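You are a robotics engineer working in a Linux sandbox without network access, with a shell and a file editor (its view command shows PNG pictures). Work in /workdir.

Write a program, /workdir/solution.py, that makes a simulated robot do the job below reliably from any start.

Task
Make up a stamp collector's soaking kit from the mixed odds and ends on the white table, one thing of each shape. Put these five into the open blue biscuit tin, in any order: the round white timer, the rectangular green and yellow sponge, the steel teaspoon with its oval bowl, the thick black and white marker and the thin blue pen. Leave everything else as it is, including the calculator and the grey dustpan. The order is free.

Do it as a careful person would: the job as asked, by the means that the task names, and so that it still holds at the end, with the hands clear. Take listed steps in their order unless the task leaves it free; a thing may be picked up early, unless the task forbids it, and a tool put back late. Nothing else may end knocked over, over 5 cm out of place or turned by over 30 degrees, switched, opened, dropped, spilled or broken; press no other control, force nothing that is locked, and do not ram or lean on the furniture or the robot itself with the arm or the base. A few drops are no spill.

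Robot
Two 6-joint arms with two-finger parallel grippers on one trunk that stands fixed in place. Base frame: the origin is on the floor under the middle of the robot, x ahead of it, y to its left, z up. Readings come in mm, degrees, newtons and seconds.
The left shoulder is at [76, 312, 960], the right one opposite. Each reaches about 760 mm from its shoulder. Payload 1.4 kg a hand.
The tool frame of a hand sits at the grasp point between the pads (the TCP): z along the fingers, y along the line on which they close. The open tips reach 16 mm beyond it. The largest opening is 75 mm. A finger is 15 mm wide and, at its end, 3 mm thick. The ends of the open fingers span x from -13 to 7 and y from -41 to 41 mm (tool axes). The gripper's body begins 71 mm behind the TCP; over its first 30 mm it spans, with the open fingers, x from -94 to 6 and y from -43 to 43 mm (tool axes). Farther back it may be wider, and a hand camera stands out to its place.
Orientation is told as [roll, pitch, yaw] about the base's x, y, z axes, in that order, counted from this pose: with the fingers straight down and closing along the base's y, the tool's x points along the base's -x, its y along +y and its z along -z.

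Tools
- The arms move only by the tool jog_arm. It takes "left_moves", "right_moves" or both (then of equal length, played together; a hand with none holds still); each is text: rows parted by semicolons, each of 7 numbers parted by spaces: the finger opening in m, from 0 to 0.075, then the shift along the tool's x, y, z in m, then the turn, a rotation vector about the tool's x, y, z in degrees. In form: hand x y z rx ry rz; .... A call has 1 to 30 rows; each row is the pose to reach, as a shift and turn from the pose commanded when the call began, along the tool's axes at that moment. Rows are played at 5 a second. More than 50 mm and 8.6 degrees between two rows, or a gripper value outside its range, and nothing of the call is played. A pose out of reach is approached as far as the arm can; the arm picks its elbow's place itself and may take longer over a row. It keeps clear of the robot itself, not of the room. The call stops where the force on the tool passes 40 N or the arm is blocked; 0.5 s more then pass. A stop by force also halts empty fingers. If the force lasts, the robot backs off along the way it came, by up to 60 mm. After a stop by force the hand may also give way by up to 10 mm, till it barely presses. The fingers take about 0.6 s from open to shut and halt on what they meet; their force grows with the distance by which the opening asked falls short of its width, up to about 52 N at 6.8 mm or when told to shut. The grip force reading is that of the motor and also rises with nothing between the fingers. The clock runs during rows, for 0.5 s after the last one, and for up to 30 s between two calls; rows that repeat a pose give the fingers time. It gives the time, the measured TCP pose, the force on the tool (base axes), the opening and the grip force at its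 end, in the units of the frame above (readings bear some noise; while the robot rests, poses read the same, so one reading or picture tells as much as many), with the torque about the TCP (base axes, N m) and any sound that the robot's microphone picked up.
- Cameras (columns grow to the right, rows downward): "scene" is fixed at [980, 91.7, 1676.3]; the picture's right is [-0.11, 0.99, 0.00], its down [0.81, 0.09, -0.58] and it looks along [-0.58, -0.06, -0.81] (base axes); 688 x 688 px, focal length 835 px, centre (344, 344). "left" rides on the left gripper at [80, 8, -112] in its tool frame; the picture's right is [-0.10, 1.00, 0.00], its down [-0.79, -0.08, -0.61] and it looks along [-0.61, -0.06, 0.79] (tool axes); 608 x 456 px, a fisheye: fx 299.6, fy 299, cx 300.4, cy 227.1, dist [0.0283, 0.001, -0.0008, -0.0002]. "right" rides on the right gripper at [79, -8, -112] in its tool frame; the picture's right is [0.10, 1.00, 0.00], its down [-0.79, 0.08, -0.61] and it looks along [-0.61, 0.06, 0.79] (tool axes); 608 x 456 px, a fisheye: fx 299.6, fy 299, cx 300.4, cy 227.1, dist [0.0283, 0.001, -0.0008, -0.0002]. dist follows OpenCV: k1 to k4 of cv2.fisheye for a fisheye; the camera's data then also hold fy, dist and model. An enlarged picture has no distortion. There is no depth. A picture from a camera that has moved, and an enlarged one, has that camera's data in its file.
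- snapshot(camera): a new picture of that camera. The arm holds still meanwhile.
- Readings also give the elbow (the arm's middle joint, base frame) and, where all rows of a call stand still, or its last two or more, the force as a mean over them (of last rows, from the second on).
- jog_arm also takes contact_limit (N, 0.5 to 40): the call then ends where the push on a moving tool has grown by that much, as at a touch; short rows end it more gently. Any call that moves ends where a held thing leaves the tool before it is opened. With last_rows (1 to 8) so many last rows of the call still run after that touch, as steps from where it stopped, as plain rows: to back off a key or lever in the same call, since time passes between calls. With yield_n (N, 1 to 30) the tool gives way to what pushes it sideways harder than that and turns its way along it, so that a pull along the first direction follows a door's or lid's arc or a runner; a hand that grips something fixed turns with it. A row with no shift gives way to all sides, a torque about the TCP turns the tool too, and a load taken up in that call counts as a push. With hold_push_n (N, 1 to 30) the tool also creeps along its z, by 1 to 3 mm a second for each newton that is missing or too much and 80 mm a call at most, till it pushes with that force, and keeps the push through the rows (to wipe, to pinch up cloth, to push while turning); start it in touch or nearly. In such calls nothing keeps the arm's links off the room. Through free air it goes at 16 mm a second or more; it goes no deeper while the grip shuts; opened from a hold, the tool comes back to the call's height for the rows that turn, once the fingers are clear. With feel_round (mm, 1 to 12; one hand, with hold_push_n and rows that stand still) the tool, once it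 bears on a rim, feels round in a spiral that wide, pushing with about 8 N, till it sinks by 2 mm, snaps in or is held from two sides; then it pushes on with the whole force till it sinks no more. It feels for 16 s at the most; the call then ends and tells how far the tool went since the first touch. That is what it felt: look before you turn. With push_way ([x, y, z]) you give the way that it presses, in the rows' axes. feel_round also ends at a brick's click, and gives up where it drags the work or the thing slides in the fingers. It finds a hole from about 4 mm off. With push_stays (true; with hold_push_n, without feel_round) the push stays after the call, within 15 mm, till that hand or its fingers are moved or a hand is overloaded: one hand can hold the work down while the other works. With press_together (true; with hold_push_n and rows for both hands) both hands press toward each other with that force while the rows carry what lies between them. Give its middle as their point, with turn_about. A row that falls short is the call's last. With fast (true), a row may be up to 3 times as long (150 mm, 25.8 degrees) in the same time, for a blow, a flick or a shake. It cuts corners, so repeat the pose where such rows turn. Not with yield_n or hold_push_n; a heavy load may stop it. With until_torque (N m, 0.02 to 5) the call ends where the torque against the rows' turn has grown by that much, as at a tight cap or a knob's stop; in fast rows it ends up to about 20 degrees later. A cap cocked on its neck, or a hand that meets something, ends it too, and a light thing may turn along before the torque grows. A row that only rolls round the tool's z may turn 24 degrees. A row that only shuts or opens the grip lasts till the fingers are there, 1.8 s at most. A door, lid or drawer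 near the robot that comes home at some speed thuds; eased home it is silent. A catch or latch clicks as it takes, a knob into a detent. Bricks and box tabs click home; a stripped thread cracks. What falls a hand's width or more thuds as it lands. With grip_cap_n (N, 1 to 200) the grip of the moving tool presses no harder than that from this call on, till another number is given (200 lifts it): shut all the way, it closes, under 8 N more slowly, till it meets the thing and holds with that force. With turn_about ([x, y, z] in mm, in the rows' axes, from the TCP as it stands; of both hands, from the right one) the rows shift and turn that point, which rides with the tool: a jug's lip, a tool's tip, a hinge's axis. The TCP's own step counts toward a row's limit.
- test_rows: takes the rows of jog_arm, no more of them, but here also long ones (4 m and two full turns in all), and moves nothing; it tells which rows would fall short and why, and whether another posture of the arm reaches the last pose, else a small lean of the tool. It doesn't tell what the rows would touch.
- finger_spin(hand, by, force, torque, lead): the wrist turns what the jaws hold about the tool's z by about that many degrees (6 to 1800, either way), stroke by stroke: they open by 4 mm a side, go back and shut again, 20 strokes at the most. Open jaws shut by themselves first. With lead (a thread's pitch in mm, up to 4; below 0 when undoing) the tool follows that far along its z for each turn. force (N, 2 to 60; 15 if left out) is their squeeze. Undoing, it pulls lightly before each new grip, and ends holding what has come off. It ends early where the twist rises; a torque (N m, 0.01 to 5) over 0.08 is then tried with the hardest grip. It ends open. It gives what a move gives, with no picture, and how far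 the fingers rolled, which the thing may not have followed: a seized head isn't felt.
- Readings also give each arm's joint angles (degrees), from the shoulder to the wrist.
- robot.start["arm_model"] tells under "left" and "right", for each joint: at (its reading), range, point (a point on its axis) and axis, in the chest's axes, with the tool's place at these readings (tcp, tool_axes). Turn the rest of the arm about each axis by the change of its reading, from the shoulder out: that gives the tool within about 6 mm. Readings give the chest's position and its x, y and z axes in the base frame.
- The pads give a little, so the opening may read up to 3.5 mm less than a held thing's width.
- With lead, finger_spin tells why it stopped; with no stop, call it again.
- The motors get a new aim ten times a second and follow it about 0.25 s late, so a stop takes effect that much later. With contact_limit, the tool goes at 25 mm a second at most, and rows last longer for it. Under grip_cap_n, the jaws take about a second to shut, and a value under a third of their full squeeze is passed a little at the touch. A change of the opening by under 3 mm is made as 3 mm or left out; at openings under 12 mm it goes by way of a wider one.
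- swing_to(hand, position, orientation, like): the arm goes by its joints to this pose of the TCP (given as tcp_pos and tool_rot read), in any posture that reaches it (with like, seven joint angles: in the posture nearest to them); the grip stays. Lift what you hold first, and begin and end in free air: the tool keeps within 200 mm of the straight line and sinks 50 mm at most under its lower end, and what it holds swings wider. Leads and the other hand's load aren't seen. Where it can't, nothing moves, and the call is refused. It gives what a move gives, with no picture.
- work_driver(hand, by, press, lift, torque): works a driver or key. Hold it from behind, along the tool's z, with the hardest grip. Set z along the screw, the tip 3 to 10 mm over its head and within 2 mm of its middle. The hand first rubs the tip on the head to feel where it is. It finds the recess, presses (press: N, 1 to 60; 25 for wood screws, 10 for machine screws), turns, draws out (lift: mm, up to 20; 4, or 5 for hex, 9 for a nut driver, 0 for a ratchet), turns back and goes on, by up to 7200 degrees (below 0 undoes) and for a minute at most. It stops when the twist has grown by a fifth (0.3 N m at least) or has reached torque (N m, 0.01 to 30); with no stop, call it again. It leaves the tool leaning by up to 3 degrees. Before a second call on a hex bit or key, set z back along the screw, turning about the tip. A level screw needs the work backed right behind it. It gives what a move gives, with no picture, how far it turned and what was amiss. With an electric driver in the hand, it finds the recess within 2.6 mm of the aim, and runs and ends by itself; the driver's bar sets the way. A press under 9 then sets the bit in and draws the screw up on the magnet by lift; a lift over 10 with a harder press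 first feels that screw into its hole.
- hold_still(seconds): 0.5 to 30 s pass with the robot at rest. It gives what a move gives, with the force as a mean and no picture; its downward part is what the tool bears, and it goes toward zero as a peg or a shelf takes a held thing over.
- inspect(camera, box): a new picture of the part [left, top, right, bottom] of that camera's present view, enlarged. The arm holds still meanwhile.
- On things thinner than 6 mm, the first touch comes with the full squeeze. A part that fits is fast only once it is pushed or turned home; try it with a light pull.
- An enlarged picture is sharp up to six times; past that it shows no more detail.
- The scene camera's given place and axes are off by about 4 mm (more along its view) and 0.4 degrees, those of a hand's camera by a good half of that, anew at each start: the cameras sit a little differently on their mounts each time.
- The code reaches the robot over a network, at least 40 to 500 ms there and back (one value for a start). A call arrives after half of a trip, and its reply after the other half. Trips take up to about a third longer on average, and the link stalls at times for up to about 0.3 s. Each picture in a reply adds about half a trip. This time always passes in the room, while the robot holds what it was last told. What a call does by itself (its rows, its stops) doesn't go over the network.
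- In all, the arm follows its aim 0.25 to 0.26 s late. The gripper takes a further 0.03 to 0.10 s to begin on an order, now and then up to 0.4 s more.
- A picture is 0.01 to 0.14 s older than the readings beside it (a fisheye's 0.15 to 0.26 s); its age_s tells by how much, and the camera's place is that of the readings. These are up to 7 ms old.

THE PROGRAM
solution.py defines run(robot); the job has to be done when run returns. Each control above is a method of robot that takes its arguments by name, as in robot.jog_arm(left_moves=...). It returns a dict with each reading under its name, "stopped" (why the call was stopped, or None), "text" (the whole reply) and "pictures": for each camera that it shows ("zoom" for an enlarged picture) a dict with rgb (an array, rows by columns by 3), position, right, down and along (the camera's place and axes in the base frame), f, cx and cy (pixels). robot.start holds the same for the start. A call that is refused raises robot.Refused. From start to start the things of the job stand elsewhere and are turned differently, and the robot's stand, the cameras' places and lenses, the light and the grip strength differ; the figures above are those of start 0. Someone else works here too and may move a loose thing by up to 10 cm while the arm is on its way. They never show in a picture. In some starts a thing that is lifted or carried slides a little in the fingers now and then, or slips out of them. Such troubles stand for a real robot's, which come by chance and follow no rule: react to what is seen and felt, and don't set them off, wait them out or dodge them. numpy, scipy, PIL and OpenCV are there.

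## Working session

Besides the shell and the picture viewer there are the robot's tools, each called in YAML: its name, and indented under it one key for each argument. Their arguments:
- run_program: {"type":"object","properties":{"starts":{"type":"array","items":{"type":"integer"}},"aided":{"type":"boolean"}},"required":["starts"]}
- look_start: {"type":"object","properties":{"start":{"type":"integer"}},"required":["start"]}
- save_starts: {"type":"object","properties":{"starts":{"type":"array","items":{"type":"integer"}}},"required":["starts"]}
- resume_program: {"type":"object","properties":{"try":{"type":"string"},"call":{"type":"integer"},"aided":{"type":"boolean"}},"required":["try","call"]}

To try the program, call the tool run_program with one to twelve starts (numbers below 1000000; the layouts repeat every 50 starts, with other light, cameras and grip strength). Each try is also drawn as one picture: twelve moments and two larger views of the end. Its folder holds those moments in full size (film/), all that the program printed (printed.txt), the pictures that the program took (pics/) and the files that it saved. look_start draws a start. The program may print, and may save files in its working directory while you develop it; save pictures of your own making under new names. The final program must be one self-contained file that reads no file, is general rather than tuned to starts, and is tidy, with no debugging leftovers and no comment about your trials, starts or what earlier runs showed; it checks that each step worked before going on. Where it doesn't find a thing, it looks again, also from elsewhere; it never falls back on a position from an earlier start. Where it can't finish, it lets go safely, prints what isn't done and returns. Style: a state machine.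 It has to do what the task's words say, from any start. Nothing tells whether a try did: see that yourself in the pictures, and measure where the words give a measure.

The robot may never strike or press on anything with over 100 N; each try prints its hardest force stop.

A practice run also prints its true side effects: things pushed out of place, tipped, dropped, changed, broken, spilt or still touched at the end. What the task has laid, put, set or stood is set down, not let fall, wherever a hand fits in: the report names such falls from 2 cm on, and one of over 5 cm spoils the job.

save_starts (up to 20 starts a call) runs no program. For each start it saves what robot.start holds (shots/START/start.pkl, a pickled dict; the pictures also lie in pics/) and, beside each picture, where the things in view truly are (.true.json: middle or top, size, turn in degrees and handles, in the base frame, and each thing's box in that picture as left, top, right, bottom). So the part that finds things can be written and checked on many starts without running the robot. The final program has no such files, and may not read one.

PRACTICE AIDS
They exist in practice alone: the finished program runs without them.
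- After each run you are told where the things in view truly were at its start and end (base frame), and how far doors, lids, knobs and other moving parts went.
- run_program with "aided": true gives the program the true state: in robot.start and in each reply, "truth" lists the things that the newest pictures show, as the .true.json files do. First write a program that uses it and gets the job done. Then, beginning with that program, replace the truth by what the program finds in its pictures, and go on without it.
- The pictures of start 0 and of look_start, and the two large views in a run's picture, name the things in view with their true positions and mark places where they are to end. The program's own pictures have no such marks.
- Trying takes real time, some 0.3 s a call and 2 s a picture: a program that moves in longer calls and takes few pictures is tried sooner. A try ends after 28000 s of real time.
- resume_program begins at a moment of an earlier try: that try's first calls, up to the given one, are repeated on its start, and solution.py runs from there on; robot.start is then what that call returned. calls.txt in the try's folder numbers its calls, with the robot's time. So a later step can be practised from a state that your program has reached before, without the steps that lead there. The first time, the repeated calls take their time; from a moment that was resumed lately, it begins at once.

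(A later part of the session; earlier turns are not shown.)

```bash
cd /workdir && cat src/a_geom.py src/b_shapes.py src/d_body.py src/f_plan.py
```

```text
"""Puts the timer, sponge, teaspoon, marker and pen into the biscuit tin.

Lengths are in mm and angles in degrees, unless a name says otherwise. A pose is a 4 x 4 matrix.
"""
from collections import Counter, namedtuple
from copy import copy
from dataclasses import dataclass, replace
from enum import Enum, auto

import cv2
import numpy as np
from scipy.spatial.transform import Rotation

TABLE = 750.0
UP = np.array([0.0, 0.0, 1.0])
FINGERS_DOWN = np.diag([-1.0, 1.0, -1.0])
WORK_AREA = np.array([[230.0, -570.0], [820.0, 440.0]])


# ---------------------------------------------------------------- geometry

def unit(v):
    return v / np.maximum(np.linalg.norm(v, axis=-1, keepdims=True), 1e-9)


def pose(rotation, position):
    """One pose, or a stack of them."""
    out = np.zeros(np.broadcast_shapes(np.shape(rotation)[:-2], np.shape(position)[:-1]) + (4, 4))
    out[..., :3, :3], out[..., :3, 3], out[..., 3, 3] = rotation, position, 1.0
    return out


def turn(axes, angles):
    return Rotation.from_euler(axes, angles, degrees=True).as_matrix()


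def flat_pose(x, y, z, yaw):
    return pose(turn("z", yaw), np.stack(np.broadcast_arrays(x, y, z), -1))


def inverse(p):
    back = np.swapaxes(p[..., :3, :3], -1, -2)
    return pose(back, -(back @ p[..., :3, 3:])[..., 0])


def yaw_of(p):
    return np.degrees(np.arctan2(p[..., 1, 0], p[..., 0, 0]))


def apply(p, points):
    return points @ np.swapaxes(p[..., :3, :3], -1, -2) + p[..., None, :3, 3]


def shifted(p, shift):
    return pose(p[..., :3, :3], p[..., :3, 3] + shift)


def nudged(p, twist):
    """The pose turned about its own origin (twist[:3]) and shifted (twist[3:]), in base axes."""
    rotation = Rotation.from_rotvec(twist[..., :3], degrees=True).as_matrix()
    return pose(rotation @ p[..., :3, :3], p[..., :3, 3] + twist[..., 3:])


def twist_between(a, b):
    return np.r_[Rotation.from_matrix(b[:3, :3] @ a[:3, :3].T).as_rotvec(degrees=True), b[:3, 3] - a[:3, 3]]


def separation(a, b):
    """How far two poses lie apart in plan view, and by what angle they differ."""
    twist = twist_between(a, b)
    return np.linalg.norm(twist[3:5]), np.linalg.norm(twist[:3])


def grid(*axes):
    return np.stack(np.meshgrid(*axes, indexing="ij"), -1).reshape(-1, len(axes)).astype(float)


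def wire(corners, spacing):
    """Points along a chain of corners."""
    run = np.r_[0, np.cumsum(np.linalg.norm(np.diff(corners, axis=0), axis=1))]
    along = np.linspace(0, run[-1], int(run[-1] / spacing) + 2)
    return np.stack([np.interp(along, run, column) for column in np.transpose(corners)], 1)


def wrapped(angle, period=360.0):
    return (angle + period / 2) % period - period / 2


def ramp(value, low, high):
    return np.clip((value - low) / (high - low), 0.0, 1.0)


# ---------------------------------------------------------------- what the things look like

Part = namedtuple("Part", "points cue weight")


def lathe(*rings, stretch=1.0, at=0.0):
    """Rings (radius, height) about z."""
    a = np.linspace(0, 2 * np.pi, 60, endpoint=False)
    return np.vstack([np.c_[at + stretch * r * np.cos(a), r * np.sin(a), np.full_like(a, z)] for r, z in rings])


def rod(height, *rings):
    """Rings (place along x, radius) about a level axis."""
    a = np.linspace(0, 2 * np.pi, 20, endpoint=False)
    return np.vstack([np.c_[np.full_like(a, x), r * np.cos(a), height + r * np.sin(a)] for x, r in rings])


def slab(length, width, corner, bottom, top):
    rings = lathe((corner, bottom), (corner, top))
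    return rings + np.sign(rings + 1e-9) * [length / 2 - corner, width / 2 - corner, 0]


def mirrored(*corners):
    return np.array([(x, side * y, z) for x, y, z in corners for side in (-1.0, 1.0)])


@dataclass(frozen=True, eq=False)
class Shape:
    """Convex coloured parts, the most telling first, about the middle of the footprint; x is along the length."""
    name: str
    parts: tuple
    size: tuple
    period: float  # the turn about z after which it looks the same; 0 for round things
    sure: float    # the least match that counts as having seen it

    def points(self, at):
        return apply(at, np.vstack([part.points for part in self.parts]))

    def moved(self, by):
        return replace(self, parts=tuple(part._replace(points=apply(by, part.points)) for part in self.parts))

    def tipped(self, axis, angle, period, weights, sure):
        """The same thing lying another way up."""
        tip = pose(turn(axis, angle), np.zeros(3))
        low, high = self.points(tip).min(0), self.points(tip).max(0)
        parts = self.moved(shifted(tip, -np.r_[(low[:2] + high[:2]) / 2, low[2]])).parts
        parts = sorted((part._replace(weight=w) for part, w in zip(parts, weights)), key=lambda part: -part.weight)
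        return Shape(self.name, tuple(parts), tuple(np.round(high - low).astype(int)), period, sure)


TIN = Shape("biscuit tin", (
    Part(lathe((96.9, 83.7)), "mouth", 1.0),
    Part(lathe((97.4, 0.8), (97, 82.7)), "blue", 1.0)), (196, 196, 85), 0, 0.45)
TIMER = Shape("timer", (
    Part(lathe((31, 35.2), (31, 46), (30.6, 52), (28.5, 56), (20, 61)), "light", 1.0),
    Part(lathe((30.7, 0), (30.7, 33)), "grey", 0.25)), (62, 62, 61), 0, 0.7)
SPONGE = Shape("sponge", (
    Part(slab(93.5, 63, 7, 24.6, 30.5), "green", 1.0),
    Part(slab(93.5, 63.5, 7, 1, 24), "yellow", 0.3)), (92, 62, 31), 180, 0.5)
MARKER = Shape("marker", (
    Part(rod(8.5, (19, 8.8), (64, 8.8), (67.3, 7.5)), "dark", 1.0),
    Part(rod(8.5, (-59, 8), (19, 8)), "light", 0.7),
    Part(rod(8.5, (-67.2, 7.6), (-59, 8.2)), "dark", 0.5)), (135, 18, 18), 360, 0.6)
PEN = Shape("pen", (
    Part(rod(5, (-61.8, 3.5), (-58, 4.8), (19.4, 4.8)), "blue", 1.0),
    Part(rod(5, (19.4, 4.5), (52.7, 4.5)), "dark", 0.7)), (142, 10, 10), 360, 0.55)
SPOON = Shape("teaspoon", (
    Part(lathe((14.1, 10.5), (7, 2), stretch=1.62, at=46), "steel", 1.0),
    Part(mirrored((-70, 1.5, 2), (-67, 3.9, 2), (-58, 4.3, 3.3), (21, 1.6, 11.5)), "steel", 1.0)),
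    (140, 29, 14), 360, 0.58)
PAN = Shape("dustpan", (
    Part(mirrored((-152.6, 121.5, 1), (10, 120, 45), (61.3, 122, 45), (60.3, 122, 0)), "tray", 1.0),
    Part(mirrored((64, 10.7, 36), (64, 10.7, 50), (182, 10.7, 44), (182, 10.7, 57)), "tray", 0.3)),
    (380, 245, 64), 360, 0.42)
FUNNEL = Shape("jar with funnel", (
    Part(lathe((43, 141), (38, 112)), "teal", 1.0),), (124, 124, 145), 0, 0.35)

SPONGE_ON_EDGE = SPONGE.tipped("x", 90, 360, (0.5, 1.0), 0.55)
SPONGE_UPSIDE_DOWN = SPONGE.tipped("x", 180, 180, (0.3, 1.0), 0.55)
TIMER_ON_SIDE = TIMER.tipped("y", 90, 360, (1.0, 0.6), 0.8)
OTHER_FORMS = {SPONGE: (SPONGE_ON_EDGE, SPONGE_UPSIDE_DOWN), TIMER: (TIMER_ON_SIDE,)}


# ---------------------------------------------------------------- the hand's form, in tool axes

# Cuts through a finger from its tip to its root: z, the x of its slanted edge, its thickness.
FINGER = np.array([(15.6, -5.3, 2.9), (4, -16.2, 4.9), (-12, -26.8, 7.9), (-25, -35.2, 13.5),
                   (-35, -41.3, 17.6), (-45, -62, 21.9), (-55, -96, 25), (-68, -96, 25)])
FINGER_BACK = 6.1
FULL_OPENING = 75.0
PAD = np.array([0.0, 0.0, 8.0])
WRIST = np.array([[-44.0, 0.0, -166.5]])
MOTOR = grid((-72, -16), (-30, 30), (-190, -84))


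def finger_edge(gap, side, slanted, outer):
    """One of the four long edges of a finger, from its tip to its root."""
    z, edge, thickness = FINGER.T
    return np.c_[np.where(slanted, edge, FINGER_BACK), side * (gap / 2 + outer * thickness), z]


def finger_edges(gap, side):
    return np.array([finger_edge(gap, side, slanted, outer) for slanted in (0, 1) for outer in (0, 1)])


def fingertips(gap):
    return np.vstack([finger_edges(gap, side)[:, 0] for side in (-1, 1)])


def hand_bodies(gap):
    """The convex parts of a hand that its own camera sees."""
    pieces = [finger_edges(gap, side)[:, i:i + 2].reshape(-1, 3) for side in (-1, 1) for i in range(len(FINGER) - 1)]
    cuts = np.linspace(-1, 1, 6) * max(gap / 2 + 25, 45)
    return pieces + [grid((-96, 7), cuts[i:i + 2], (-84, -63)) for i in range(5)] + [MOTOR]


def hand_points(gap):
    """Points on the edges by which a hand could touch something, and on the line between its fingertips."""
    fingers = [wire(edge, 6.0) for side in (-1, 1) for edge in finger_edges(gap, side)]
    fingers.append(wire(np.array([(0, -gap / 2, FINGER[0, 0]), (0, gap / 2, FINGER[0, 0])]), 3.0))
    rims = [wire(np.array([(-94, -43, z), (7, -43, z), (7, 43, z), (-94, 43, z), (-94, -43, z)]), 9.0)
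            for z in (-62, -84)]
    stalk = grid(range(-16, 75, 9), (-14, 14), (-113,))
    camera = grid((70, 80, 90, 101), (-23, 0, 23), (-135, -120, -104))
    return np.vstack(fingers + rims + [stalk, camera, MOTOR, lathe((70, 0))[::4] + WRIST])


def finger_offset(view, gap):
    """How far the fingers lie from where a view in tool axes expects them."""
    points, normals = [], []
    for side in (-1, 1):
        corners = np.vstack([finger_edge(gap, side, 0, 1)[6::-1], finger_edge(gap, side, 0, 0)[:1],
                             finger_edge(gap, side, 1, 0)[:5]])
        steps = np.repeat(np.diff(corners, axis=0), 4, axis=0)
        points.append(np.repeat(corners[:-1], 4, axis=0) + steps * (np.arange(len(steps))[:, None] % 4 + 0.5) / 4)
        normals.append(side * unit(np.cross(points[-1] - view.eye, steps)))
    points, normals, offset = np.vstack(points), np.vstack(normals), np.zeros(3)
    for reach in (7.0, 6.0, 4.0, 3.0, 2.0, 1.5):
        gaps, strength, seen = edges(view, Outline(Part(None, "finger", 1.0), points + offset, normals), reach)
        weights = ramp(strength, 0.3, 0.6) * seen / (1 + (3 * gaps / reach) ** 2)
        weighted = normals.T * weights
        offset += np.linalg.solve(weighted @ normals + 0.06 * np.eye(3), weighted @ gaps - 0.06 * offset)
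    return offset


# ---------------------------------------------------------------- the arms' reach

SHOULDERS = {"left": np.array([60.0, 300.0, 960.0]), "right": np.array([60.0, -300.0, 960.0])}
SHOULDER_OFFSET, UPPER_ARM, FOREARM, WRIST_LINK = 20.0, 264.0, 252.0, 73.7


def bearing(side, point):
    return np.degrees(np.arctan2(point[..., 1] - SHOULDERS[side][1], point[..., 0] - SHOULDERS[side][0]))


def posture(side, tool):
    """The wrist's bearing, distance and height from the shoulder, then the hand's tilt, side lean and roll."""
    wrist = apply(tool, WRIST)[..., 0, :]
    azimuth, offset = bearing(side, wrist), wrist - SHOULDERS[side]
    angles = Rotation.from_matrix(turn("z", -azimuth) @ tool[..., :3, :3] @ FINGERS_DOWN).as_euler("YXZ", degrees=True)
    place = np.stack([azimuth, np.hypot(offset[..., 0], offset[..., 1]), offset[..., 2]], -1)
    return np.concatenate([place, angles * [-1, 1, 1]], -1)


def tool_in(side, postures):
    azimuth, distance, height = np.moveaxis(postures[..., :3], -1, 0)
    around = turn("z", azimuth)
    rotation = around @ turn("YXZ", postures[..., 3:] * [-1, 1, 1]) @ FINGERS_DOWN
    wrist = SHOULDERS[side] + distance[..., None] * around[..., 0] + height[..., None] * UP
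    return pose(rotation, wrist - rotation @ WRIST[0])


def slack(side, tool):
    """Roughly how many mm a pose lies inside the arm's reach and joint ranges."""
    _, distance, height, tilt, lean, roll = np.moveaxis(posture(side, tool), -1, 0)
    out = distance - SHOULDER_OFFSET - WRIST_LINK * np.sin(np.radians(tilt))
    up = height + WRIST_LINK * np.cos(np.radians(tilt))
    span = np.hypot(out, up)
    bend = np.arccos(np.clip((FOREARM ** 2 + span ** 2 - UPPER_ARM ** 2) / (2 * FOREARM * span), -1, 1))
    wrist_angle = 76 + np.degrees(np.arctan2(up, out) - bend) - tilt
    return np.min([UPPER_ARM + FOREARM - 4 - span, out - 150,
                   3 * (87 - wrist_angle), 3 * (80 - abs(lean)), 3 * (116 - abs(roll))], axis=0)


def drawn_in(side, postures):
    """The postures with the wrist brought nearer to the shoulder where it is out of reach."""
    postures = postures.copy()
    for _ in range(3):
        beyond = np.clip(3 - slack(side, tool_in(side, postures)), 0, 15)
        postures[..., 1] -= beyond * (postures[..., 1] > 350)
    return postures
# ---------------------------------------------------------------- planning grips and places

@dataclass(frozen=True)
class Handling:
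    width: float     # where it is gripped
    gaps: tuple      # the finger gaps between which it is held
    openings: tuple  # of the fingers as they come down around it, the usual one first
    force: float     # of the squeeze, in N
    offsets: tuple   # grip points along its length, clear of steps such as a cap's edge
    height: float    # of its long axis
    tips: float      # how high above its bottom the fingertips stay
    bank: float      # how far the hand may well lean along its closing line
    edge: float      # how far aside of its long axis it touches the ground when it leans
    spot: tuple      # its place in the tin, away from the shoulder and to the left
    leeway: float    # how far from that place it may well lie

    @property
    def release(self):
        return min(self.width + 13, FULL_OPENING)


FLAT_SPONGE = Handling(62, (20, 68), (75,), 7, (-26, 0, 26), 16, 7, 12, 31, (0, 28), 5)
HANDLING = {
    PEN: Handling(10, (3, 16), (34, 22), 30, (-32, -12, 0, 12, 32), 5, 0, 24, 0, (0, -26), 10),
    MARKER: Handling(17, (9, 24), (38, 28, 22), 30, (-36, -18, -1, 39), 8.5, 0, 28, 0, (0, -40), 10),
    SPOON: Handling(5, (1.2, 12), (34, 20), 30, (-26, -2), 8, 0, 12, 8, (0, -50), 10),
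    SPONGE: FLAT_SPONGE,
    SPONGE_UPSIDE_DOWN: FLAT_SPONGE,
    SPONGE_ON_EDGE: Handling(30, (8, 36), (60, 46), 7, (-26, 0, 26), 42, 30, 12, 15, (0, 58), 10),
    TIMER: Handling(62, (52, 68), (75,), 30, (0,), 15, 6, 4, 31, (2, 28), 30),
    TIMER_ON_SIDE: Handling(62, (52, 68), (75,), 30, (-14,), 31, 18, 16, 0, (2, 28), 10),
}
HIGHEST_FALL, HIGHEST_HEAP = 44.0, 57.0
PITCHES = (4, 10, 16, 22, 28, 34, 40, 46)
CORNER_BANK, CORNER_OPENING, CORNER_STANDOFF = 28, 29, 32


class Grip(namedtuple("Grip", "cost side tool held opening standoff")):
    """The hand's pose, the gripped thing's pose in tool axes, and how far the hand comes in along its fingers."""

    @property
    def entry(self):
        """The pose to which the hand comes straight down."""
        return shifted(self.tool, -self.standoff * self.tool[:3, 2])


# at: where the thing comes to rest. fall: how far above that it is let go.
Place = namedtuple("Place", "cost tool at fall")
Move = namedtuple("Move", "grip to_tin")


def solid_pieces(shape):
    """Convex pieces of a thing that a hand or a carried thing could meet."""
    if shape is TIN:
        ring = lathe((TIN_RADIUS + 1, 85))
        return [np.array(pair) for pair in zip(ring, np.roll(ring, 1, axis=0))]
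    if shape is PAN:
        wall = wire(np.array([(-153, 121, 3), (10, 121, 45), (61, 121, 45)]), 20.0)
        walls = [wall[i:i + 2] * (1, side, 1) for side in (-1, 1) for i in range(len(wall) - 1)]
        return walls + [mirrored((48, 121, 46), (62, 121, 46)), PAN.parts[1].points]
    if shape is FUNNEL:
        return [lathe((66, 145))]
    if shape is PEN:
        return [rod(5, (-71, 2), (-58, 5), (71, 5))]
    return [part.points for part in shape.parts]


def underside(shape):
    """Points all over the bottom of a thing."""
    length, width, _ = shape.size
    if not shape.period:
        return lathe((width / 2, 0), (width / 3, 0), (width / 6, 0))[::3]
    if shape is SPOON:
        return np.vstack([grid(np.linspace(-70, 20, 12), (-3, 3), (0,)), lathe((14, 2), stretch=1.62, at=46)[::4]])
    return grid(np.linspace(-length / 2, length / 2, 14), np.linspace(-width / 2, width / 2, 2 + width // 12), (0,))


class Relief:
    """The height of everything known around a point."""

    def __init__(self, world, centre, reach, cell, without=None):
        self.corner, self.cell = np.asarray(centre[:2]) - reach, cell
        self.grown = {0: np.zeros((int(2 * reach / cell),) * 2, np.float32)}
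        pieces = [apply(at, piece) for thing, at in world.at.items() if thing is not without
                  for piece in solid_pieces(world.form[thing])]
        for piece in sorted(pieces, key=lambda piece: piece[:, 2].max()):
            cv2.fillConvexPoly(self.grown[0], cv2.convexHull(self.cells(piece)[:, ::-1].copy()), piece[:, 2].max())

    def cells(self, points):
        return np.round((points[..., :2] - self.corner) / self.cell).astype(np.int32)

    def heights(self, points, margin):
        """The height of the highest thing within a margin of each point."""
        if margin not in self.grown:
            self.grown[margin] = cv2.dilate(self.grown[0], disc(round(margin / self.cell)))
        cells = np.clip(self.cells(points), 0, len(self.grown[0]) - 1)
        return self.grown[margin][cells[..., 0], cells[..., 1]]

    def lift(self, points, margin):
        """How far each cloud of points has to rise to pass over everything with a margin."""
        return (self.heights(points, margin) - points[..., 2]).max(-1)


def reach_cost(slack_left):
    return np.where(slack_left < 0, np.inf, 4 * ramp(slack_left, 26, 0) ** 2)


def held_pose(shape, flip, pitch, offset):
    """Where a thing lies in a hand that grips it at a pitch, facing along it or (flipped) against it."""
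    handling = HANDLING[shape]
    rotation = turn("ZY", np.stack(np.broadcast_arrays(flip, -np.asarray(pitch)), -1)) @ FINGERS_DOWN
    position = np.multiply.outer(offset, (1.0, 0, 0)) - rotation @ PAD
    position[..., 2] = handling.tips - (rotation @ fingertips(0).T)[..., 2, :].min(-1)
    return inverse(pose(rotation, position))


def banked(shape, banks):
    """Rolls of a thing about its long axis."""
    axis = shifted(np.eye(4), HANDLING[shape].height * UP)
    return axis @ pose(turn("x", banks), np.zeros(3)) @ inverse(axis)


def grips(world, side, thing):
    """The ways in which a hand can grip a thing, the best first."""
    at, form = world.at[thing], world.form[thing]
    handling = HANDLING[form]
    steps = 1.6 * handling.bank // 4
    spins = (yaw_of(at),) if form.period else bearing(side, at[:3, 3]) + np.arange(-80, 100, 10)
    banks = 4 * np.arange(-steps, steps + 1)
    spin, flip, pitch, offset, bank = grid(spins, (0, 180), PITCHES, handling.offsets, banks).T
    held = held_pose(form, flip, pitch, offset)
    base = np.maximum(world.floor(at[:3, 3]), at[2, 3] - 3)
    leaning = flat_pose(*at[:2, 3], base, spin) @ banked(form, bank)
    tool = leaning @ inverse(held)
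    rise = base + handling.tips - apply(tool, fingertips(handling.width))[..., 2].min(-1)
    tool = shifted(tool, leaning[:, :3, 2] * (rise / leaning[:, 2, 2])[:, None])

    cost = reach_cost(world.slack(side, tool)) + 3 * (bank / max(handling.bank, 12)) ** 2 + (offset / 28) ** 2
    cost += ((pitch - 16) / 30) ** 2 + (posture(side, tool)[:, 5] / 110) ** 2
    failures = sum(np.linalg.norm(apply(tool - failed, WRIST), axis=(1, 2)) < 30 for failed in world.failed_grips)
    cost += np.maximum(failures - 1, 0)  # one failure may be chance
    relief, found = Relief(world, at[:3, 3], 280.0, 1.0, without=thing), []
    for opening, standoff in [(opening, 0) for opening in handling.openings] + [(CORNER_OPENING, CORNER_STANDOFF)]:
        usable = np.flatnonzero(np.isfinite(cost) & ((abs(bank) >= CORNER_BANK) | (standoff == 0)))
        hand = hand_points(opening)
        if standoff:  # into a corner the fingers feel their way
            hand = np.vstack([hand - standoff * UP, hand[hand[:, 2] < -standoff]])
        points = apply(tool[usable], hand)
        total = cost[usable] + (handling.openings[0] - opening) / 6 + standoff / 16
        for margin, price in ((0, np.inf), (2, 4.0), (4, 3.0), (7, 1.5), (12, 0.7)):
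            total += np.where(relief.lift(points, margin) > 1 - margin / 2, price, 0.0)
        found += [Grip(c, side, tool[i], held[i], opening, standoff) for c, i in zip(total, usable) if np.isfinite(c)]
    return sorted(found, key=lambda grip: grip.cost)


def best_place(world, side, shape, held, poses, banks, cost, relief, opening):
    """Picks among level poses of a thing on a floor, with the hand's banks and the costs so far, and lifts it clear."""
    below = apply(poses, underside(shape))
    floor = poses[0, 2, 3]
    support = np.maximum(relief.heights(below, 0), floor)
    rest = (support - below[..., 2]).max(-1)
    lift = np.maximum(rest, relief.lift(below, 4))
    uneven = (support < support.max(-1, keepdims=True) - 4).mean(-1)
    cost = cost + rest / 25 + uneven * (30 if shape is TIMER else 2) + 1.2 * (relief.lift(below, 9) > lift + 20)
    settled = np.percentile(support, 30, axis=-1) - floor
    settled *= (shape.size[1] > 40) & (rest < HIGHEST_HEAP)  # else it may roll or topple off what is below it
    lift += HANDLING[shape].edge * abs(np.sin(np.radians(banks)))
    tool = shifted(poses, lift[:, None] * UP) @ banked(shape, banks) @ inverse(held)
    above = shifted(tool, (80 - lift[:, None]) * UP)
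    cost += reach_cost(np.minimum(world.slack(side, tool), world.slack(side, above) + 10))
    chosen = np.argsort(cost + (lift - settled) / 8)[:4000]
    poses, tool, cost, lift, settled = (values[chosen] for values in (poses, tool, cost, lift, settled))

    points = apply(tool, hand_points(opening))
    extra = np.maximum(np.maximum(relief.lift(points, 5), floor - 2 - points[..., 2].min(-1)), 0)
    fall = lift + extra - settled
    cost += fall / 10 + np.maximum(fall - 12, 0) / 2 + 1.5 * (relief.lift(points, 10) > extra + 10)
    cost[fall > HIGHEST_FALL] = np.inf
    i = np.argmin(cost)
    return Place(cost[i], shifted(tool[i], extra[i] * UP), shifted(poses[i], settled[i] * UP), fall[i])


def facing(held):
    """The turn about z from a held thing's length to the way that the hand points."""
    return yaw_of(inverse(held) @ pose(FINGERS_DOWN, np.zeros(3)))


def place_in_tin(world, side, shape, held, relief):
    handling, centre = HANDLING[shape], world.at[TIN][:3, 3]
    tin = flat_pose(*centre[:2], TABLE + TIN_FLOOR, bearing(side, centre))
    steps = np.arange(-66, 67, 4)
    x, y, swing, lean = grid(steps, steps, (-40, -24, -12, 0, 12, 24, 40), (0, 0.4, 0.7, 1)).T
    poses = flat_pose(x, y, 0.0, swing - facing(held))
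    outward = -np.sign(np.sum(poses[:, :2, 1] * poses[:, :2, 3], axis=1))
    banks = -outward * lean * handling.bank
    inside = np.linalg.norm(apply(poses, underside(shape))[..., :2], axis=-1).max(-1) < TIN_RADIUS - 4
    cost = np.hypot(x - handling.spot[0], y - handling.spot[1]) / handling.leeway
    cost += abs(swing) / (16 if shape.period else 60) + 0.8 * lean
    poses, banks, cost = tin @ poses[inside], banks[inside], cost[inside]
    return best_place(world, side, shape, held, poses, banks, cost, relief, handling.release)


def place_for_relay(world, side, shape, held, relief):
    """A place on the bare table from which the right hand can take a thing on to the tin."""
    centre = world.at[TIN][:3, 3]
    x, y, heading = grid(np.arange(320, 600, 12), np.arange(-320, 120, 14), np.arange(-180, 180, 12)).T
    poses = flat_pose(x, y, TABLE, heading)
    bare = cv2.distanceTransform(np.pad(world.bare[1:-1, 1:-1], 1).astype(np.uint8), cv2.DIST_L2, 3) * MAP_CELL
    cells = np.round((apply(poses, underside(shape)[::3])[..., :2] - WORK_AREA[0]) / MAP_CELL).astype(int)
    room = bare[np.clip(cells[..., 0], 0, len(bare) - 1), np.clip(cells[..., 1], 0, bare.shape[1] - 1)].min(-1)
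    poses, room = poses[room > 10], room[room > 10]
    if not len(poses):
        return Place(np.inf, None, None, 0.0)
    pitch = np.clip((np.linalg.norm(centre[:2] - SHOULDERS["right"][:2]) - 440) / 4.5, 16, 42)
    onward = []
    for flip in (0, 180):
        tool = poses @ inverse(held_pose(shape, flip, pitch, 0.0))
        crowded = relief.lift(apply(tool, hand_points(FULL_OPENING)[::4]), 14) > 0
        roll = posture("right", tool)[:, 5]
        onward.append(reach_cost(world.slack("right", tool) - 10) + (roll / 70) ** 2 + 6 * crowded)
    roll = posture(side, poses @ inverse(held))[:, 5]
    cost = np.min(onward, axis=0) + 5 * ramp(room, 50, 10) ** 2 + (roll / 110) ** 2
    cost += 2.5 * (shape is MARKER) * poses[:, 1, 0] ** 2  # lying along the table's near edge, it could roll over it
    return best_place(world, side, shape, held, poses, np.zeros(len(poses)), cost, relief, FULL_OPENING)


def plan_place(world, side, thing, held, to_tin):
    reach, cell, planner = (280.0, 1.0, place_in_tin) if to_tin else (460.0, 2.0, place_for_relay)
    relief = Relief(world, world.at[TIN][:3, 3], reach, cell, without=thing)
    return planner(world, side, world.form[thing], held, relief)


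def plan_move(world, thing, tin_allowed, relay_allowed):
    """The grip to use next, and whether it takes the thing to the tin or only to a relay place."""
    options = {side: grips(world, side, thing) for side in SHOULDERS}
    best, best_cost, tried = None, np.inf, set()
    for grip in options["right"] if tin_allowed else ():
        kind = np.round(grip.held[[0, 0, 2], [2, 3, 3]] if world.form[thing].period else abs(grip.held[0, 2:3]), 2)
        if tuple(kind) not in tried and grip.cost < best_cost:
            tried.add(tuple(kind))
            cost = grip.cost + plan_place(world, "right", thing, grip.held, True).cost
            if cost < best_cost:
                best, best_cost = Move(grip, True), cost
    best_cost = best.grip.cost - 3 if best else np.inf
    for grip in options["left"][:4] + options["right"][:3] if relay_allowed else ():
        if grip.cost < best_cost:
            cost = grip.cost + plan_place(world, grip.side, thing, grip.held, False).cost / 4
            if cost < best_cost:
                best, best_cost = Move(grip, False), cost
    return best
```

```bash
cd /workdir && cat src/g_arm.py debug.py build.sh brief.sh
```

```text
# ---------------------------------------------------------------- moving an arm

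PARKED = {"left": np.array([40.0, 300, 230, 10, 0, 0]), "right": np.array([-40.0, 300, 230, 10, 0, 0])}
ROWS_PER_CALL = 24
UNSEEN_CLUTTER = 25.0
STICKING = 26.0    # the most that joint friction swallows of a move
LIGHT_TOUCH = 5.0  # how far the command may lie beyond what the hand touches
LOWEST_EYE = TABLE + 105  # from lower down, a hand's camera sees flat things too much from the side
WELL_IN_VIEW = 50.0       # a thing that lies farther along the tool's x runs out of the picture
HELD_SPREAD = np.array([1.0, 4, 1.5, 1.5, 1, 1.5])
SWINGS = (-10, 10, -20, 20, -32, 32, -45, 45)


class Trouble(Exception):
    """A step didn't work."""


class Arm:
    """One arm with its gripper and camera. Moves are counted from where it is read to be, so its lag cancels."""

    def __init__(self, robot, side, world):
        self.robot, self.side, self.world = robot, side, world
        self.opening = FULL_OPENING
        self.load, self.held = None, None  # the form of the thing in the hand, and its pose in tool axes
        self.parked = side == "left"
        self.note(robot.start)
        view = View(robot.start["pictures"][side])
        self.told_mount = inverse(self.reading) @ view.camera
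        self.mount = shifted(self.told_mount, -finger_offset(view.seen_from(self.told_mount), self.gap))

    def note(self, reply):
        self.reading = pose(turn("xyz", reply[f"{self.side}_tool_rot"]) @ FINGERS_DOWN, reply[f"{self.side}_tcp_pos"])
        self.gap = reply[f"{self.side}_finger_gap"]

    @property
    def tool(self):
        return self.world.corrected(self.side, self.reading)

    @property
    def tips(self):
        return apply(self.tool, fingertips(self.gap))

    def points(self):
        """Points on the hand and on what it holds, with room for that to slide down, in tool axes."""
        hand = hand_points(max(self.gap, self.opening))
        if not self.load:
            return hand
        return np.vstack([hand, apply(self.held, underside(self.load) - self.load.size[2] / 4 * UP)])

    # -- seeing

    def shot(self, box=None, white=None, picture=None):
        """A picture in tool axes, with the hand masked out. The pose of the held thing is measured in it."""
        view = View(picture or take_picture(self.robot, self.side, box), white)
        self.reading = view.camera @ inverse(self.told_mount)
        view = view.seen_from(self.mount)
        for part in hand_bodies(self.gap):
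            view.block(part)
        if self.load:
            self.find_load(view)
            view.block(self.load.points(self.held))
        return Shot(self.side, view, self.reading, self.mount, self.shot)

    def look(self, on_table=(), in_tin=(), picture=None):
        return self.world.observe(self.shot(picture=picture), on_table, in_tin)

    def find_load(self, view):
        """Measures how the held thing lies. It may have slid down, or swung about the pads."""
        about_pads, unmoved = shifted(self.held, -PAD), shifted(np.eye(4), PAD)
        shape = self.load.moved(about_pads)
        guesses = [shifted(unmoved, -slide * self.held[:3, 2]) for slide in range(7, shape.size[2] - 15, 7)]
        guesses += [pose(turn("y", swing), PAD) for swing in SWINGS if shape.period]
        still, *moved = (fit(view, shape, guess, HELD_SPREAD) for guess in (unmoved, *guesses))
        best = max(moved, key=lambda sighting: sighting.merit)
        best = best if best.merit > still.merit + 0.1 else still
        if best.beats(shape.sure):
            self.held = best.pose @ about_pads

    # -- moving

    def play(self, path, **options):
        """Plays a chain of readings that begins with the present one."""
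        self.parked = False
        for first in range(0, len(path) - 1, ROWS_PER_CALL):
            steps = inverse(path[first]) @ path[first + 1:first + 1 + ROWS_PER_CALL]
            rows = np.c_[np.full(len(steps), self.opening / 1000), steps[:, :3, 3] / 1000,
                         Rotation.from_matrix(steps[:, :3, :3]).as_rotvec(degrees=True)]
            text = ";".join(" ".join(f"{value:.5f}" for value in row) for row in rows)
            reply = self.robot.jog_arm(**{f"{self.side}_moves": text}, **options)
            self.note(reply)
            if reply["stopped"]:
                raise Trouble(f"the {self.side} arm was stopped: {reply['stopped']}")

    def follow(self, postures, step):
        """Goes through postures, as far as it can reach, in rows of about a step's length."""
        postures = np.vstack([posture(self.side, self.reading), drawn_in(self.side, postures)])
        tools = tool_in(self.side, postures)
        turns = np.degrees(Rotation.from_matrix((inverse(tools[:-1]) @ tools[1:])[:, :3, :3]).magnitude())
        turns = np.maximum(turns, abs(np.diff(postures[:, [0, 3, 4, 5]], axis=0)).max(1))
        lengths = np.linalg.norm(np.diff(tools[:, :3, 3], axis=0), axis=1)
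        run = np.r_[0, np.cumsum(np.maximum(lengths / step, turns / 6.5) + 1e-6)]
        rows = np.linspace(0, run[-1], int(run[-1]) + 2)
        self.play(tool_in(self.side, np.stack([np.interp(rows, run, column) for column in postures.T], 1)))
        self.world.loosen(self.side, ERROR_PER_ROW * np.sqrt(run[-1] * step / 30))

    def posture_for(self, tool):
        return posture(self.side, self.world.as_read(self.side, tool))

    def glide(self, tool, step=20.0):
        self.follow(self.posture_for(tool)[None], step)

    def rise(self, height):
        """Straight up until the TCP is at a height."""
        goal = shifted(self.tool, (height - self.tool[2, 3]) * UP)
        for _ in range(4):
            if self.tool[2, 3] < height - 6:
                self.glide(goal)

    def travel(self, goal):
        """Goes to a pose, over all that lies between."""
        relief = Relief(self.world, (self.tool[:3, 3] + goal[:3, 3]) / 2, 600.0, 3.0)
        postures = np.linspace(posture(self.side, self.reading), self.posture_for(goal), 25)
        points = apply(self.world.corrected(self.side, tool_in(self.side, postures)), self.points())
        ground = TABLE + UNSEEN_CLUTTER * (np.linalg.norm(goal[:2, 3] - self.tool[:2, 3]) > 70)
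        lifts = np.maximum(np.maximum(relief.heights(points, 18), ground) + 22 - points[..., 2], 0).max(-1)
        lifts = np.max([np.pad(lifts, 2)[i:i + len(lifts)] for i in range(5)], axis=0)
        self.rise(self.tool[2, 3] + lifts[0])
        postures[:, 2] += lifts
        postures[0] = posture(self.side, self.reading)
        self.follow(postures[1:], 28.0 if self.load else 38.0)
        for _ in range(3):
            miss = twist_between(self.tool, goal)
            if np.linalg.norm(miss[3:]) > 9 or np.linalg.norm(miss[:3]) > 3:
                self.glide(goal)

    def hover_over(self, tool, clearance):
        """The pose above another from which the hand can come straight down to it."""
        relief = Relief(self.world, tool[:3, 3], 300.0, 2.0)
        points = apply(tool, self.points())
        lift = (np.maximum(relief.heights(points, 22), TABLE) - points[..., 2]).max()
        return shifted(tool, max(lift + clearance, 0.0) * UP)

    def vantage_over(self, tool, target, clearance):
        """A hover over a pose, drawn back as far as is needed to have a target point well in the picture."""
        hover = self.hover_over(tool, clearance)
        hover = shifted(hover, max(LOWEST_EYE - (hover @ self.mount)[2, 3], 0.0) * UP)
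        too_far = max((target - hover[:3, 3]) @ hover[:3, 0] - WELL_IN_VIEW, 0.0)
        back = hover[:3, 0] * [1, 1, 0]
        return self.hover_over(shifted(hover, too_far * back / (back @ back)), clearance)

    def is_over(self, tool, aside, turned):
        """Whether the hand is straight above a pose, or as near to that as it can reach."""
        above = drawn_in(self.side, self.posture_for(shifted(tool, (self.tool - tool)[2, 3] * UP)))
        return np.less(separation(self.reading, tool_in(self.side, above)), (aside, turned)).all()

    def lower(self, goal, overrun, up=UP):
        """Comes down in steps to a pose, and by overrun beyond it, until it touches. Gives the height that is left."""
        def height():
            return (self.tool - goal)[:3, 3] @ up

        start, missing = height(), 0.0
        if np.linalg.norm((self.tool - goal)[:3, 3] - start * up) > 5:
            self.glide(shifted(goal, start * up))
            start = height()
        for _ in range(24):
            before = height()
            if before < 1.0 - overrun:
                break
            step = min(max(before / 2.5, 4.0), 16.0, max(before + overrun, 2.0))
            self.glide(shifted(goal, (before - step) * up), 10.0)
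            gained = before - height()
            missing = missing + step - max(gained, 0.0) if gained < 0.5 * step else 0.0
            moving = start - height() > 4.0
            if missing > (np.clip(2 * before, LIGHT_TOUCH, STICKING) if moving else STICKING):
                break
        if missing > 2 * LIGHT_TOUCH:
            self.glide(shifted(self.tool, (missing - LIGHT_TOUCH) * up))
        return height()

    def holds(self, form):
        least, most = HANDLING[form].gaps
        return least < self.gap < most

    def set_fingers(self, opening, **options):
        self.opening = opening
        self.play(np.array([self.reading] * 3), **options)

    def let_go(self, form):
        """Opens the fingers no wider than is needed."""
        self.load = None
        self.set_fingers(min(max(HANDLING[form].release, self.gap + 10, self.opening), FULL_OPENING))

    def ease_up(self, height):
        """Rises, slowly at first so that nothing comes along."""
        self.glide(shifted(self.tool, np.clip(height - self.tool[2, 3], 0, 40) * UP), 7.0)
        self.rise(height)

    def withdraw(self, height):
        self.ease_up(height)
        self.set_fingers(FULL_OPENING)

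    def park(self):
        if not self.parked:
            self.travel(self.world.corrected(self.side, tool_in(self.side, PARKED[self.side])))
            self.parked = True


# ================= development wrapper (not part of the final program)
import time as _time, traceback as _tb, pickle as _pk
np.set_printoptions(suppress=True, linewidth=200, precision=1)
_out = None; _job = None; _truth = {}; _n = [0]; _shots = []
def _log(*a): print(*a, file=_out, flush=True)
_NAMES={'biscuit tin':TIN,'kitchen timer':TIMER,'sponge':SPONGE,'marker pen':MARKER,'pen':PEN,'teaspoon':SPOON}
class _Robot:
    def __init__(s, r): s.r = r; s.start = r.start; s.Refused = r.Refused
    def __getattr__(s, name):
        def call(**kw):
            rep = getattr(s.r, name)(**kw); _n[0] += 1
            for t in rep.get('truth') or []:
                if t['name'] in _NAMES and 'centre' in t: _truth[_NAMES[t['name']]] = t
            s.last = rep
            if rep.get('stopped'): _log('   STOP', rep['stopped'], '|', rep['text'][:400].replace('\n',' '))
            elif 'sound' in rep.get('text','') or 'heard' in rep.get('text',''): _log('   SOUND', [l for l in rep['text'].split('\n') if 'sound' in l or 'heard' in l])
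            return rep
        return call
def _wrap(cls, name, after=None, before=None):
    f = getattr(cls, name)
    def g(self, *a, **k):
        m = before(self, *a, **k) if before else None
        r = f(self, *a, **k)
        if after: after(self, r, m, *a, **k)
        return r
    setattr(cls, name, g)
for _s in State:
    if _s is not State.DONE:
        _wrap(Job, _s.name.lower(), before=lambda j, _s=_s: _log(f'[{_n[0]}] {_s.name} {j.thing.name if j.thing else ""}'))
def _desc(side, tool): return 'xyz %s post %s slack %.0f' % (tool[:3,3].round(), posture(side, tool)[3:].round(), _job.world.slack(side, tool))
_wrap(Job, 'choose', after=lambda j, r, m: _log('   grip', j.thing.name, j.chosen_grip.side, 'cost %.1f' % j.chosen_grip.cost, j.goals[0].name, _desc(j.arm.side, j.chosen_grip.tool), 'bank %.0f open %.0f standoff %.0f' % (np.degrees(np.arcsin(j.chosen_grip.tool[2,1])), j.chosen_grip.opening, j.chosen_grip.standoff)) if r is State.APPROACH else None)
def _after_carry(j, r, m):
    if r is State.SET_DOWN:
        c=j.world.at[TIN][:3,3]; q=apply(inverse(flat_pose(*c[:2],754,bearing('right',c))),j.place.at[None,:3,3])[0]
        _log('   place cost %.1f fall %.0f' % (j.place.cost, j.place.fall), q.round() if j.goals[0] is Goal.TIN else j.goals[0].name, _desc(j.arm.side, j.place.tool))
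_wrap(Job, 'carry', after=_after_carry)
_wrap(Arm, 'travel', after=lambda a, r, m, goal: _log('   travel miss', twist_between(a.tool, goal), 'goal post', a.posture_for(goal).round(), 'slack %.0f' % a.world.slack(a.side, goal), 'now', posture(a.side, a.reading).round(), 'J', a.robot.last.get(a.side + '_joint angles')))
_steps = []
def _after_lower(a, r, m, goal, over, *up):
    d = twist_between(goal, a.tool)
    _log('   lower', ' '.join(_steps), '-> left %.1f' % r, 'lat(tool)', goal[:3,:3].T @ np.r_[d[3:5],0], 'rot', goal[:3,:3].T @ d[:3], 'F', a.robot.last.get(a.side+'_force'), 'at', a.tool[:3,3].round())
_wrap(Arm, 'lower', after=_after_lower, before=lambda a, *r: _steps.clear())
_wrap(Arm, 'glide', before=lambda a, tool, *r: a.tool[2,3], after=lambda a, r, m, tool, *x: _steps.append('%.0f/%.0f' % (m - a.tool[2,3], m - tool[2,3])))
_wrap(Arm, 'set_fingers', after=lambda a, r, m, o, **k: _log('   fingers', o, '->', a.gap, 'force', a.robot.last.get(a.side+'_finger_force'), 'moved', twist_between(m, a.tool)[3:]), before=lambda a, *r, **k: a.tool)
_fits = []
_fit0 = fit
def fit(view, shape, guess, spread):
    s = _fit0(view, shape, guess, spread); _fits.append((shape, s.match, s.shown)); return s
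def _after_load(a, r, m, view):
    _log('   held', twist_between(m, a.held), 'match %.2f shown %.2f' % max((f[1:] for f in _fits), key=lambda f: f[0]*min(f[1],.7)), 'n', len(_fits), 'gap', a.gap)
_wrap(Arm, 'find_load', before=lambda a, v: (_fits.clear(), a.held.copy())[1], after=_after_load)
def _before_obs(w, shot, wanted=(), inside=()):
    _fits.clear()
    arm = _job.arms.get(shot.camera) if _job else None
    _shots.append(dict(camera=shot.camera, picture=shot.view.picture, told=shot.told, mount=shot.mount, open=shot.view.open > .5, wanted=[s.name for s in wanted], inside=[s.name for s in inside],
        at={k.name: v.copy() for k, v in w.at.items()}, error={k: v.copy() for k, v in w.error.items()}, cov=w.covariance.copy(), bare=w.bare.copy(),
        form={k.name: ((k,) + OTHER_FORMS.get(k, ())).index(v) for k, v in w.form.items()}, touched=[k.name for k in w.touched], load=arm.load.name if arm and arm.load else None, held=arm.held if arm else None, gap=arm.gap if arm else None, truth={k.name: v for k, v in _truth.items()}))
def _after_obs(w, seen, m, shot, wanted=(), inside=()):
    best = {}
    for s, mt, sh in _fits: best[s] = max(best.get(s, (0, 0)), (mt, sh), key=lambda f: f[0]*min(f[1],.7))
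    _log('   look#%d' % (len(_shots)-1), shot.camera, ' '.join(('+' if s in [w.form[x] for x in seen] else '-') + s.name[:4] + ('' if s in SHAPES else '*') + '%.2f/%.1f' % b for s, b in best.items()), 'err', w.error[shot.camera], 'TRUE tin %s' % _truth[TIN]['centre'] if TIN in _truth else '')
    v = w.view_of(shot); im = v.picture['rgb'].copy(); im[v.open < .5] //= 2
    arm = _job.arms.get(shot.camera)
    todo = [(w.form[s], at, (0,255,0) if s in seen else (255,0,0)) for s, at in w.at.items()] + ([(arm.load, arm.tool @ arm.held, (255,255,0))] if arm and arm.load else [])
    for s, at, col in todo:
        for o in outlines(s, at, v.eye, 3.0):
            for x, y in np.clip(v.project(o.points), -9, 2000): cv2.circle(im, (int(round(x)), int(round(y))), 0, col, -1)
    cv2.putText(im, str(len(_shots)-1), (4, 20), 0, .7, (255,255,0), 2)
    cv2.imwrite('look%03d.jpg' % (len(_shots)-1), im[..., ::-1], [1, 92])
_wrap(World, 'relocate', before=lambda w, shot, shape, form, g: _log('   reloc', shape.name + ('' if form is shape else ' FORM%s' % (form.size,)), g.pose[:3,3].round(), 'was', w.at[shape][:3,3].round() if shape in w.at else None, '%.2f/%.1f' % (g.match, g.shown), 'zoom' if 'model' not in shot.view.picture and shot.view.picture['f'] != _job.robot.start['pictures']['scene']['f'] else ''))
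def _after_hangs(w, r, m, shot, thing, tips):
    lift = tips[:,2].min() + 8 - w.at[thing][2,3] - 31
    _log('   hangs', r, 'lift %.0f' % lift, 'at z %.0f' % w.at[thing][2,3], ' '.join('%.2f/%.1f' % f[1:] for f in _fits), 'TRUE %s' % _truth[thing]['centre'] if thing in _truth else '')
    cv2.imwrite('hang%03d.jpg' % _n[0], shot.view.picture['rgb'][..., ::-1], [1, 92])
_wrap(World, 'hangs', before=lambda *a: _fits.clear(), after=_after_hangs)
_wrap(World, 'observe', before=_before_obs, after=_after_obs)
_print = print
def run(robot):
    global _out, _job, print
    _out = open('out.txt', 'w'); _truth.clear(); _shots.clear(); _n[0] = 0; t0 = _time.process_time()
    def print(*a, **k):
        _print(*a, **k)
        if 'file' not in k: _print('!!', *a, file=_out, flush=True)
        import sys as _sys
        e = _sys.exc_info()[1]
        if e is not None and not isinstance(e, Trouble): _print('EXC ', _tb.format_exc()[-1200:], file=_out, flush=True); _print('EXC', repr(e))
    _job = None
    try:
        _job = Job(_Robot(robot)); _job.run()
    except Exception:
        print(_tb.format_exc()[-1200:])
    _log('cpu %.0f s, calls %d' % (_time.process_time() - t0, _n[0]))
    _pk.dump(_shots, open('shots.pkl', 'wb'))
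#!/bin/bash
cd /workdir
python3 - "$1" <<'PY'
import glob, sys, ast
text = "\n\n\n".join(open(f).read().strip("\n") for f in sorted(glob.glob("src/[a-z]_*.py"))) + "\n"
if sys.argv[1] != "final":
    text += open("debug.py").read()
ast.parse(text)
open("solution.py", "w").write(text)
PY
#!/bin/bash
# brief.sh run [from-pattern] : compact log
grep -v "fingers [1-9]" /workdir/runs/$1/out.txt | sed 's/ err \[.*//; s/ lat(tool).*F / F /; s/  */ /g' | cut -c1-170
```

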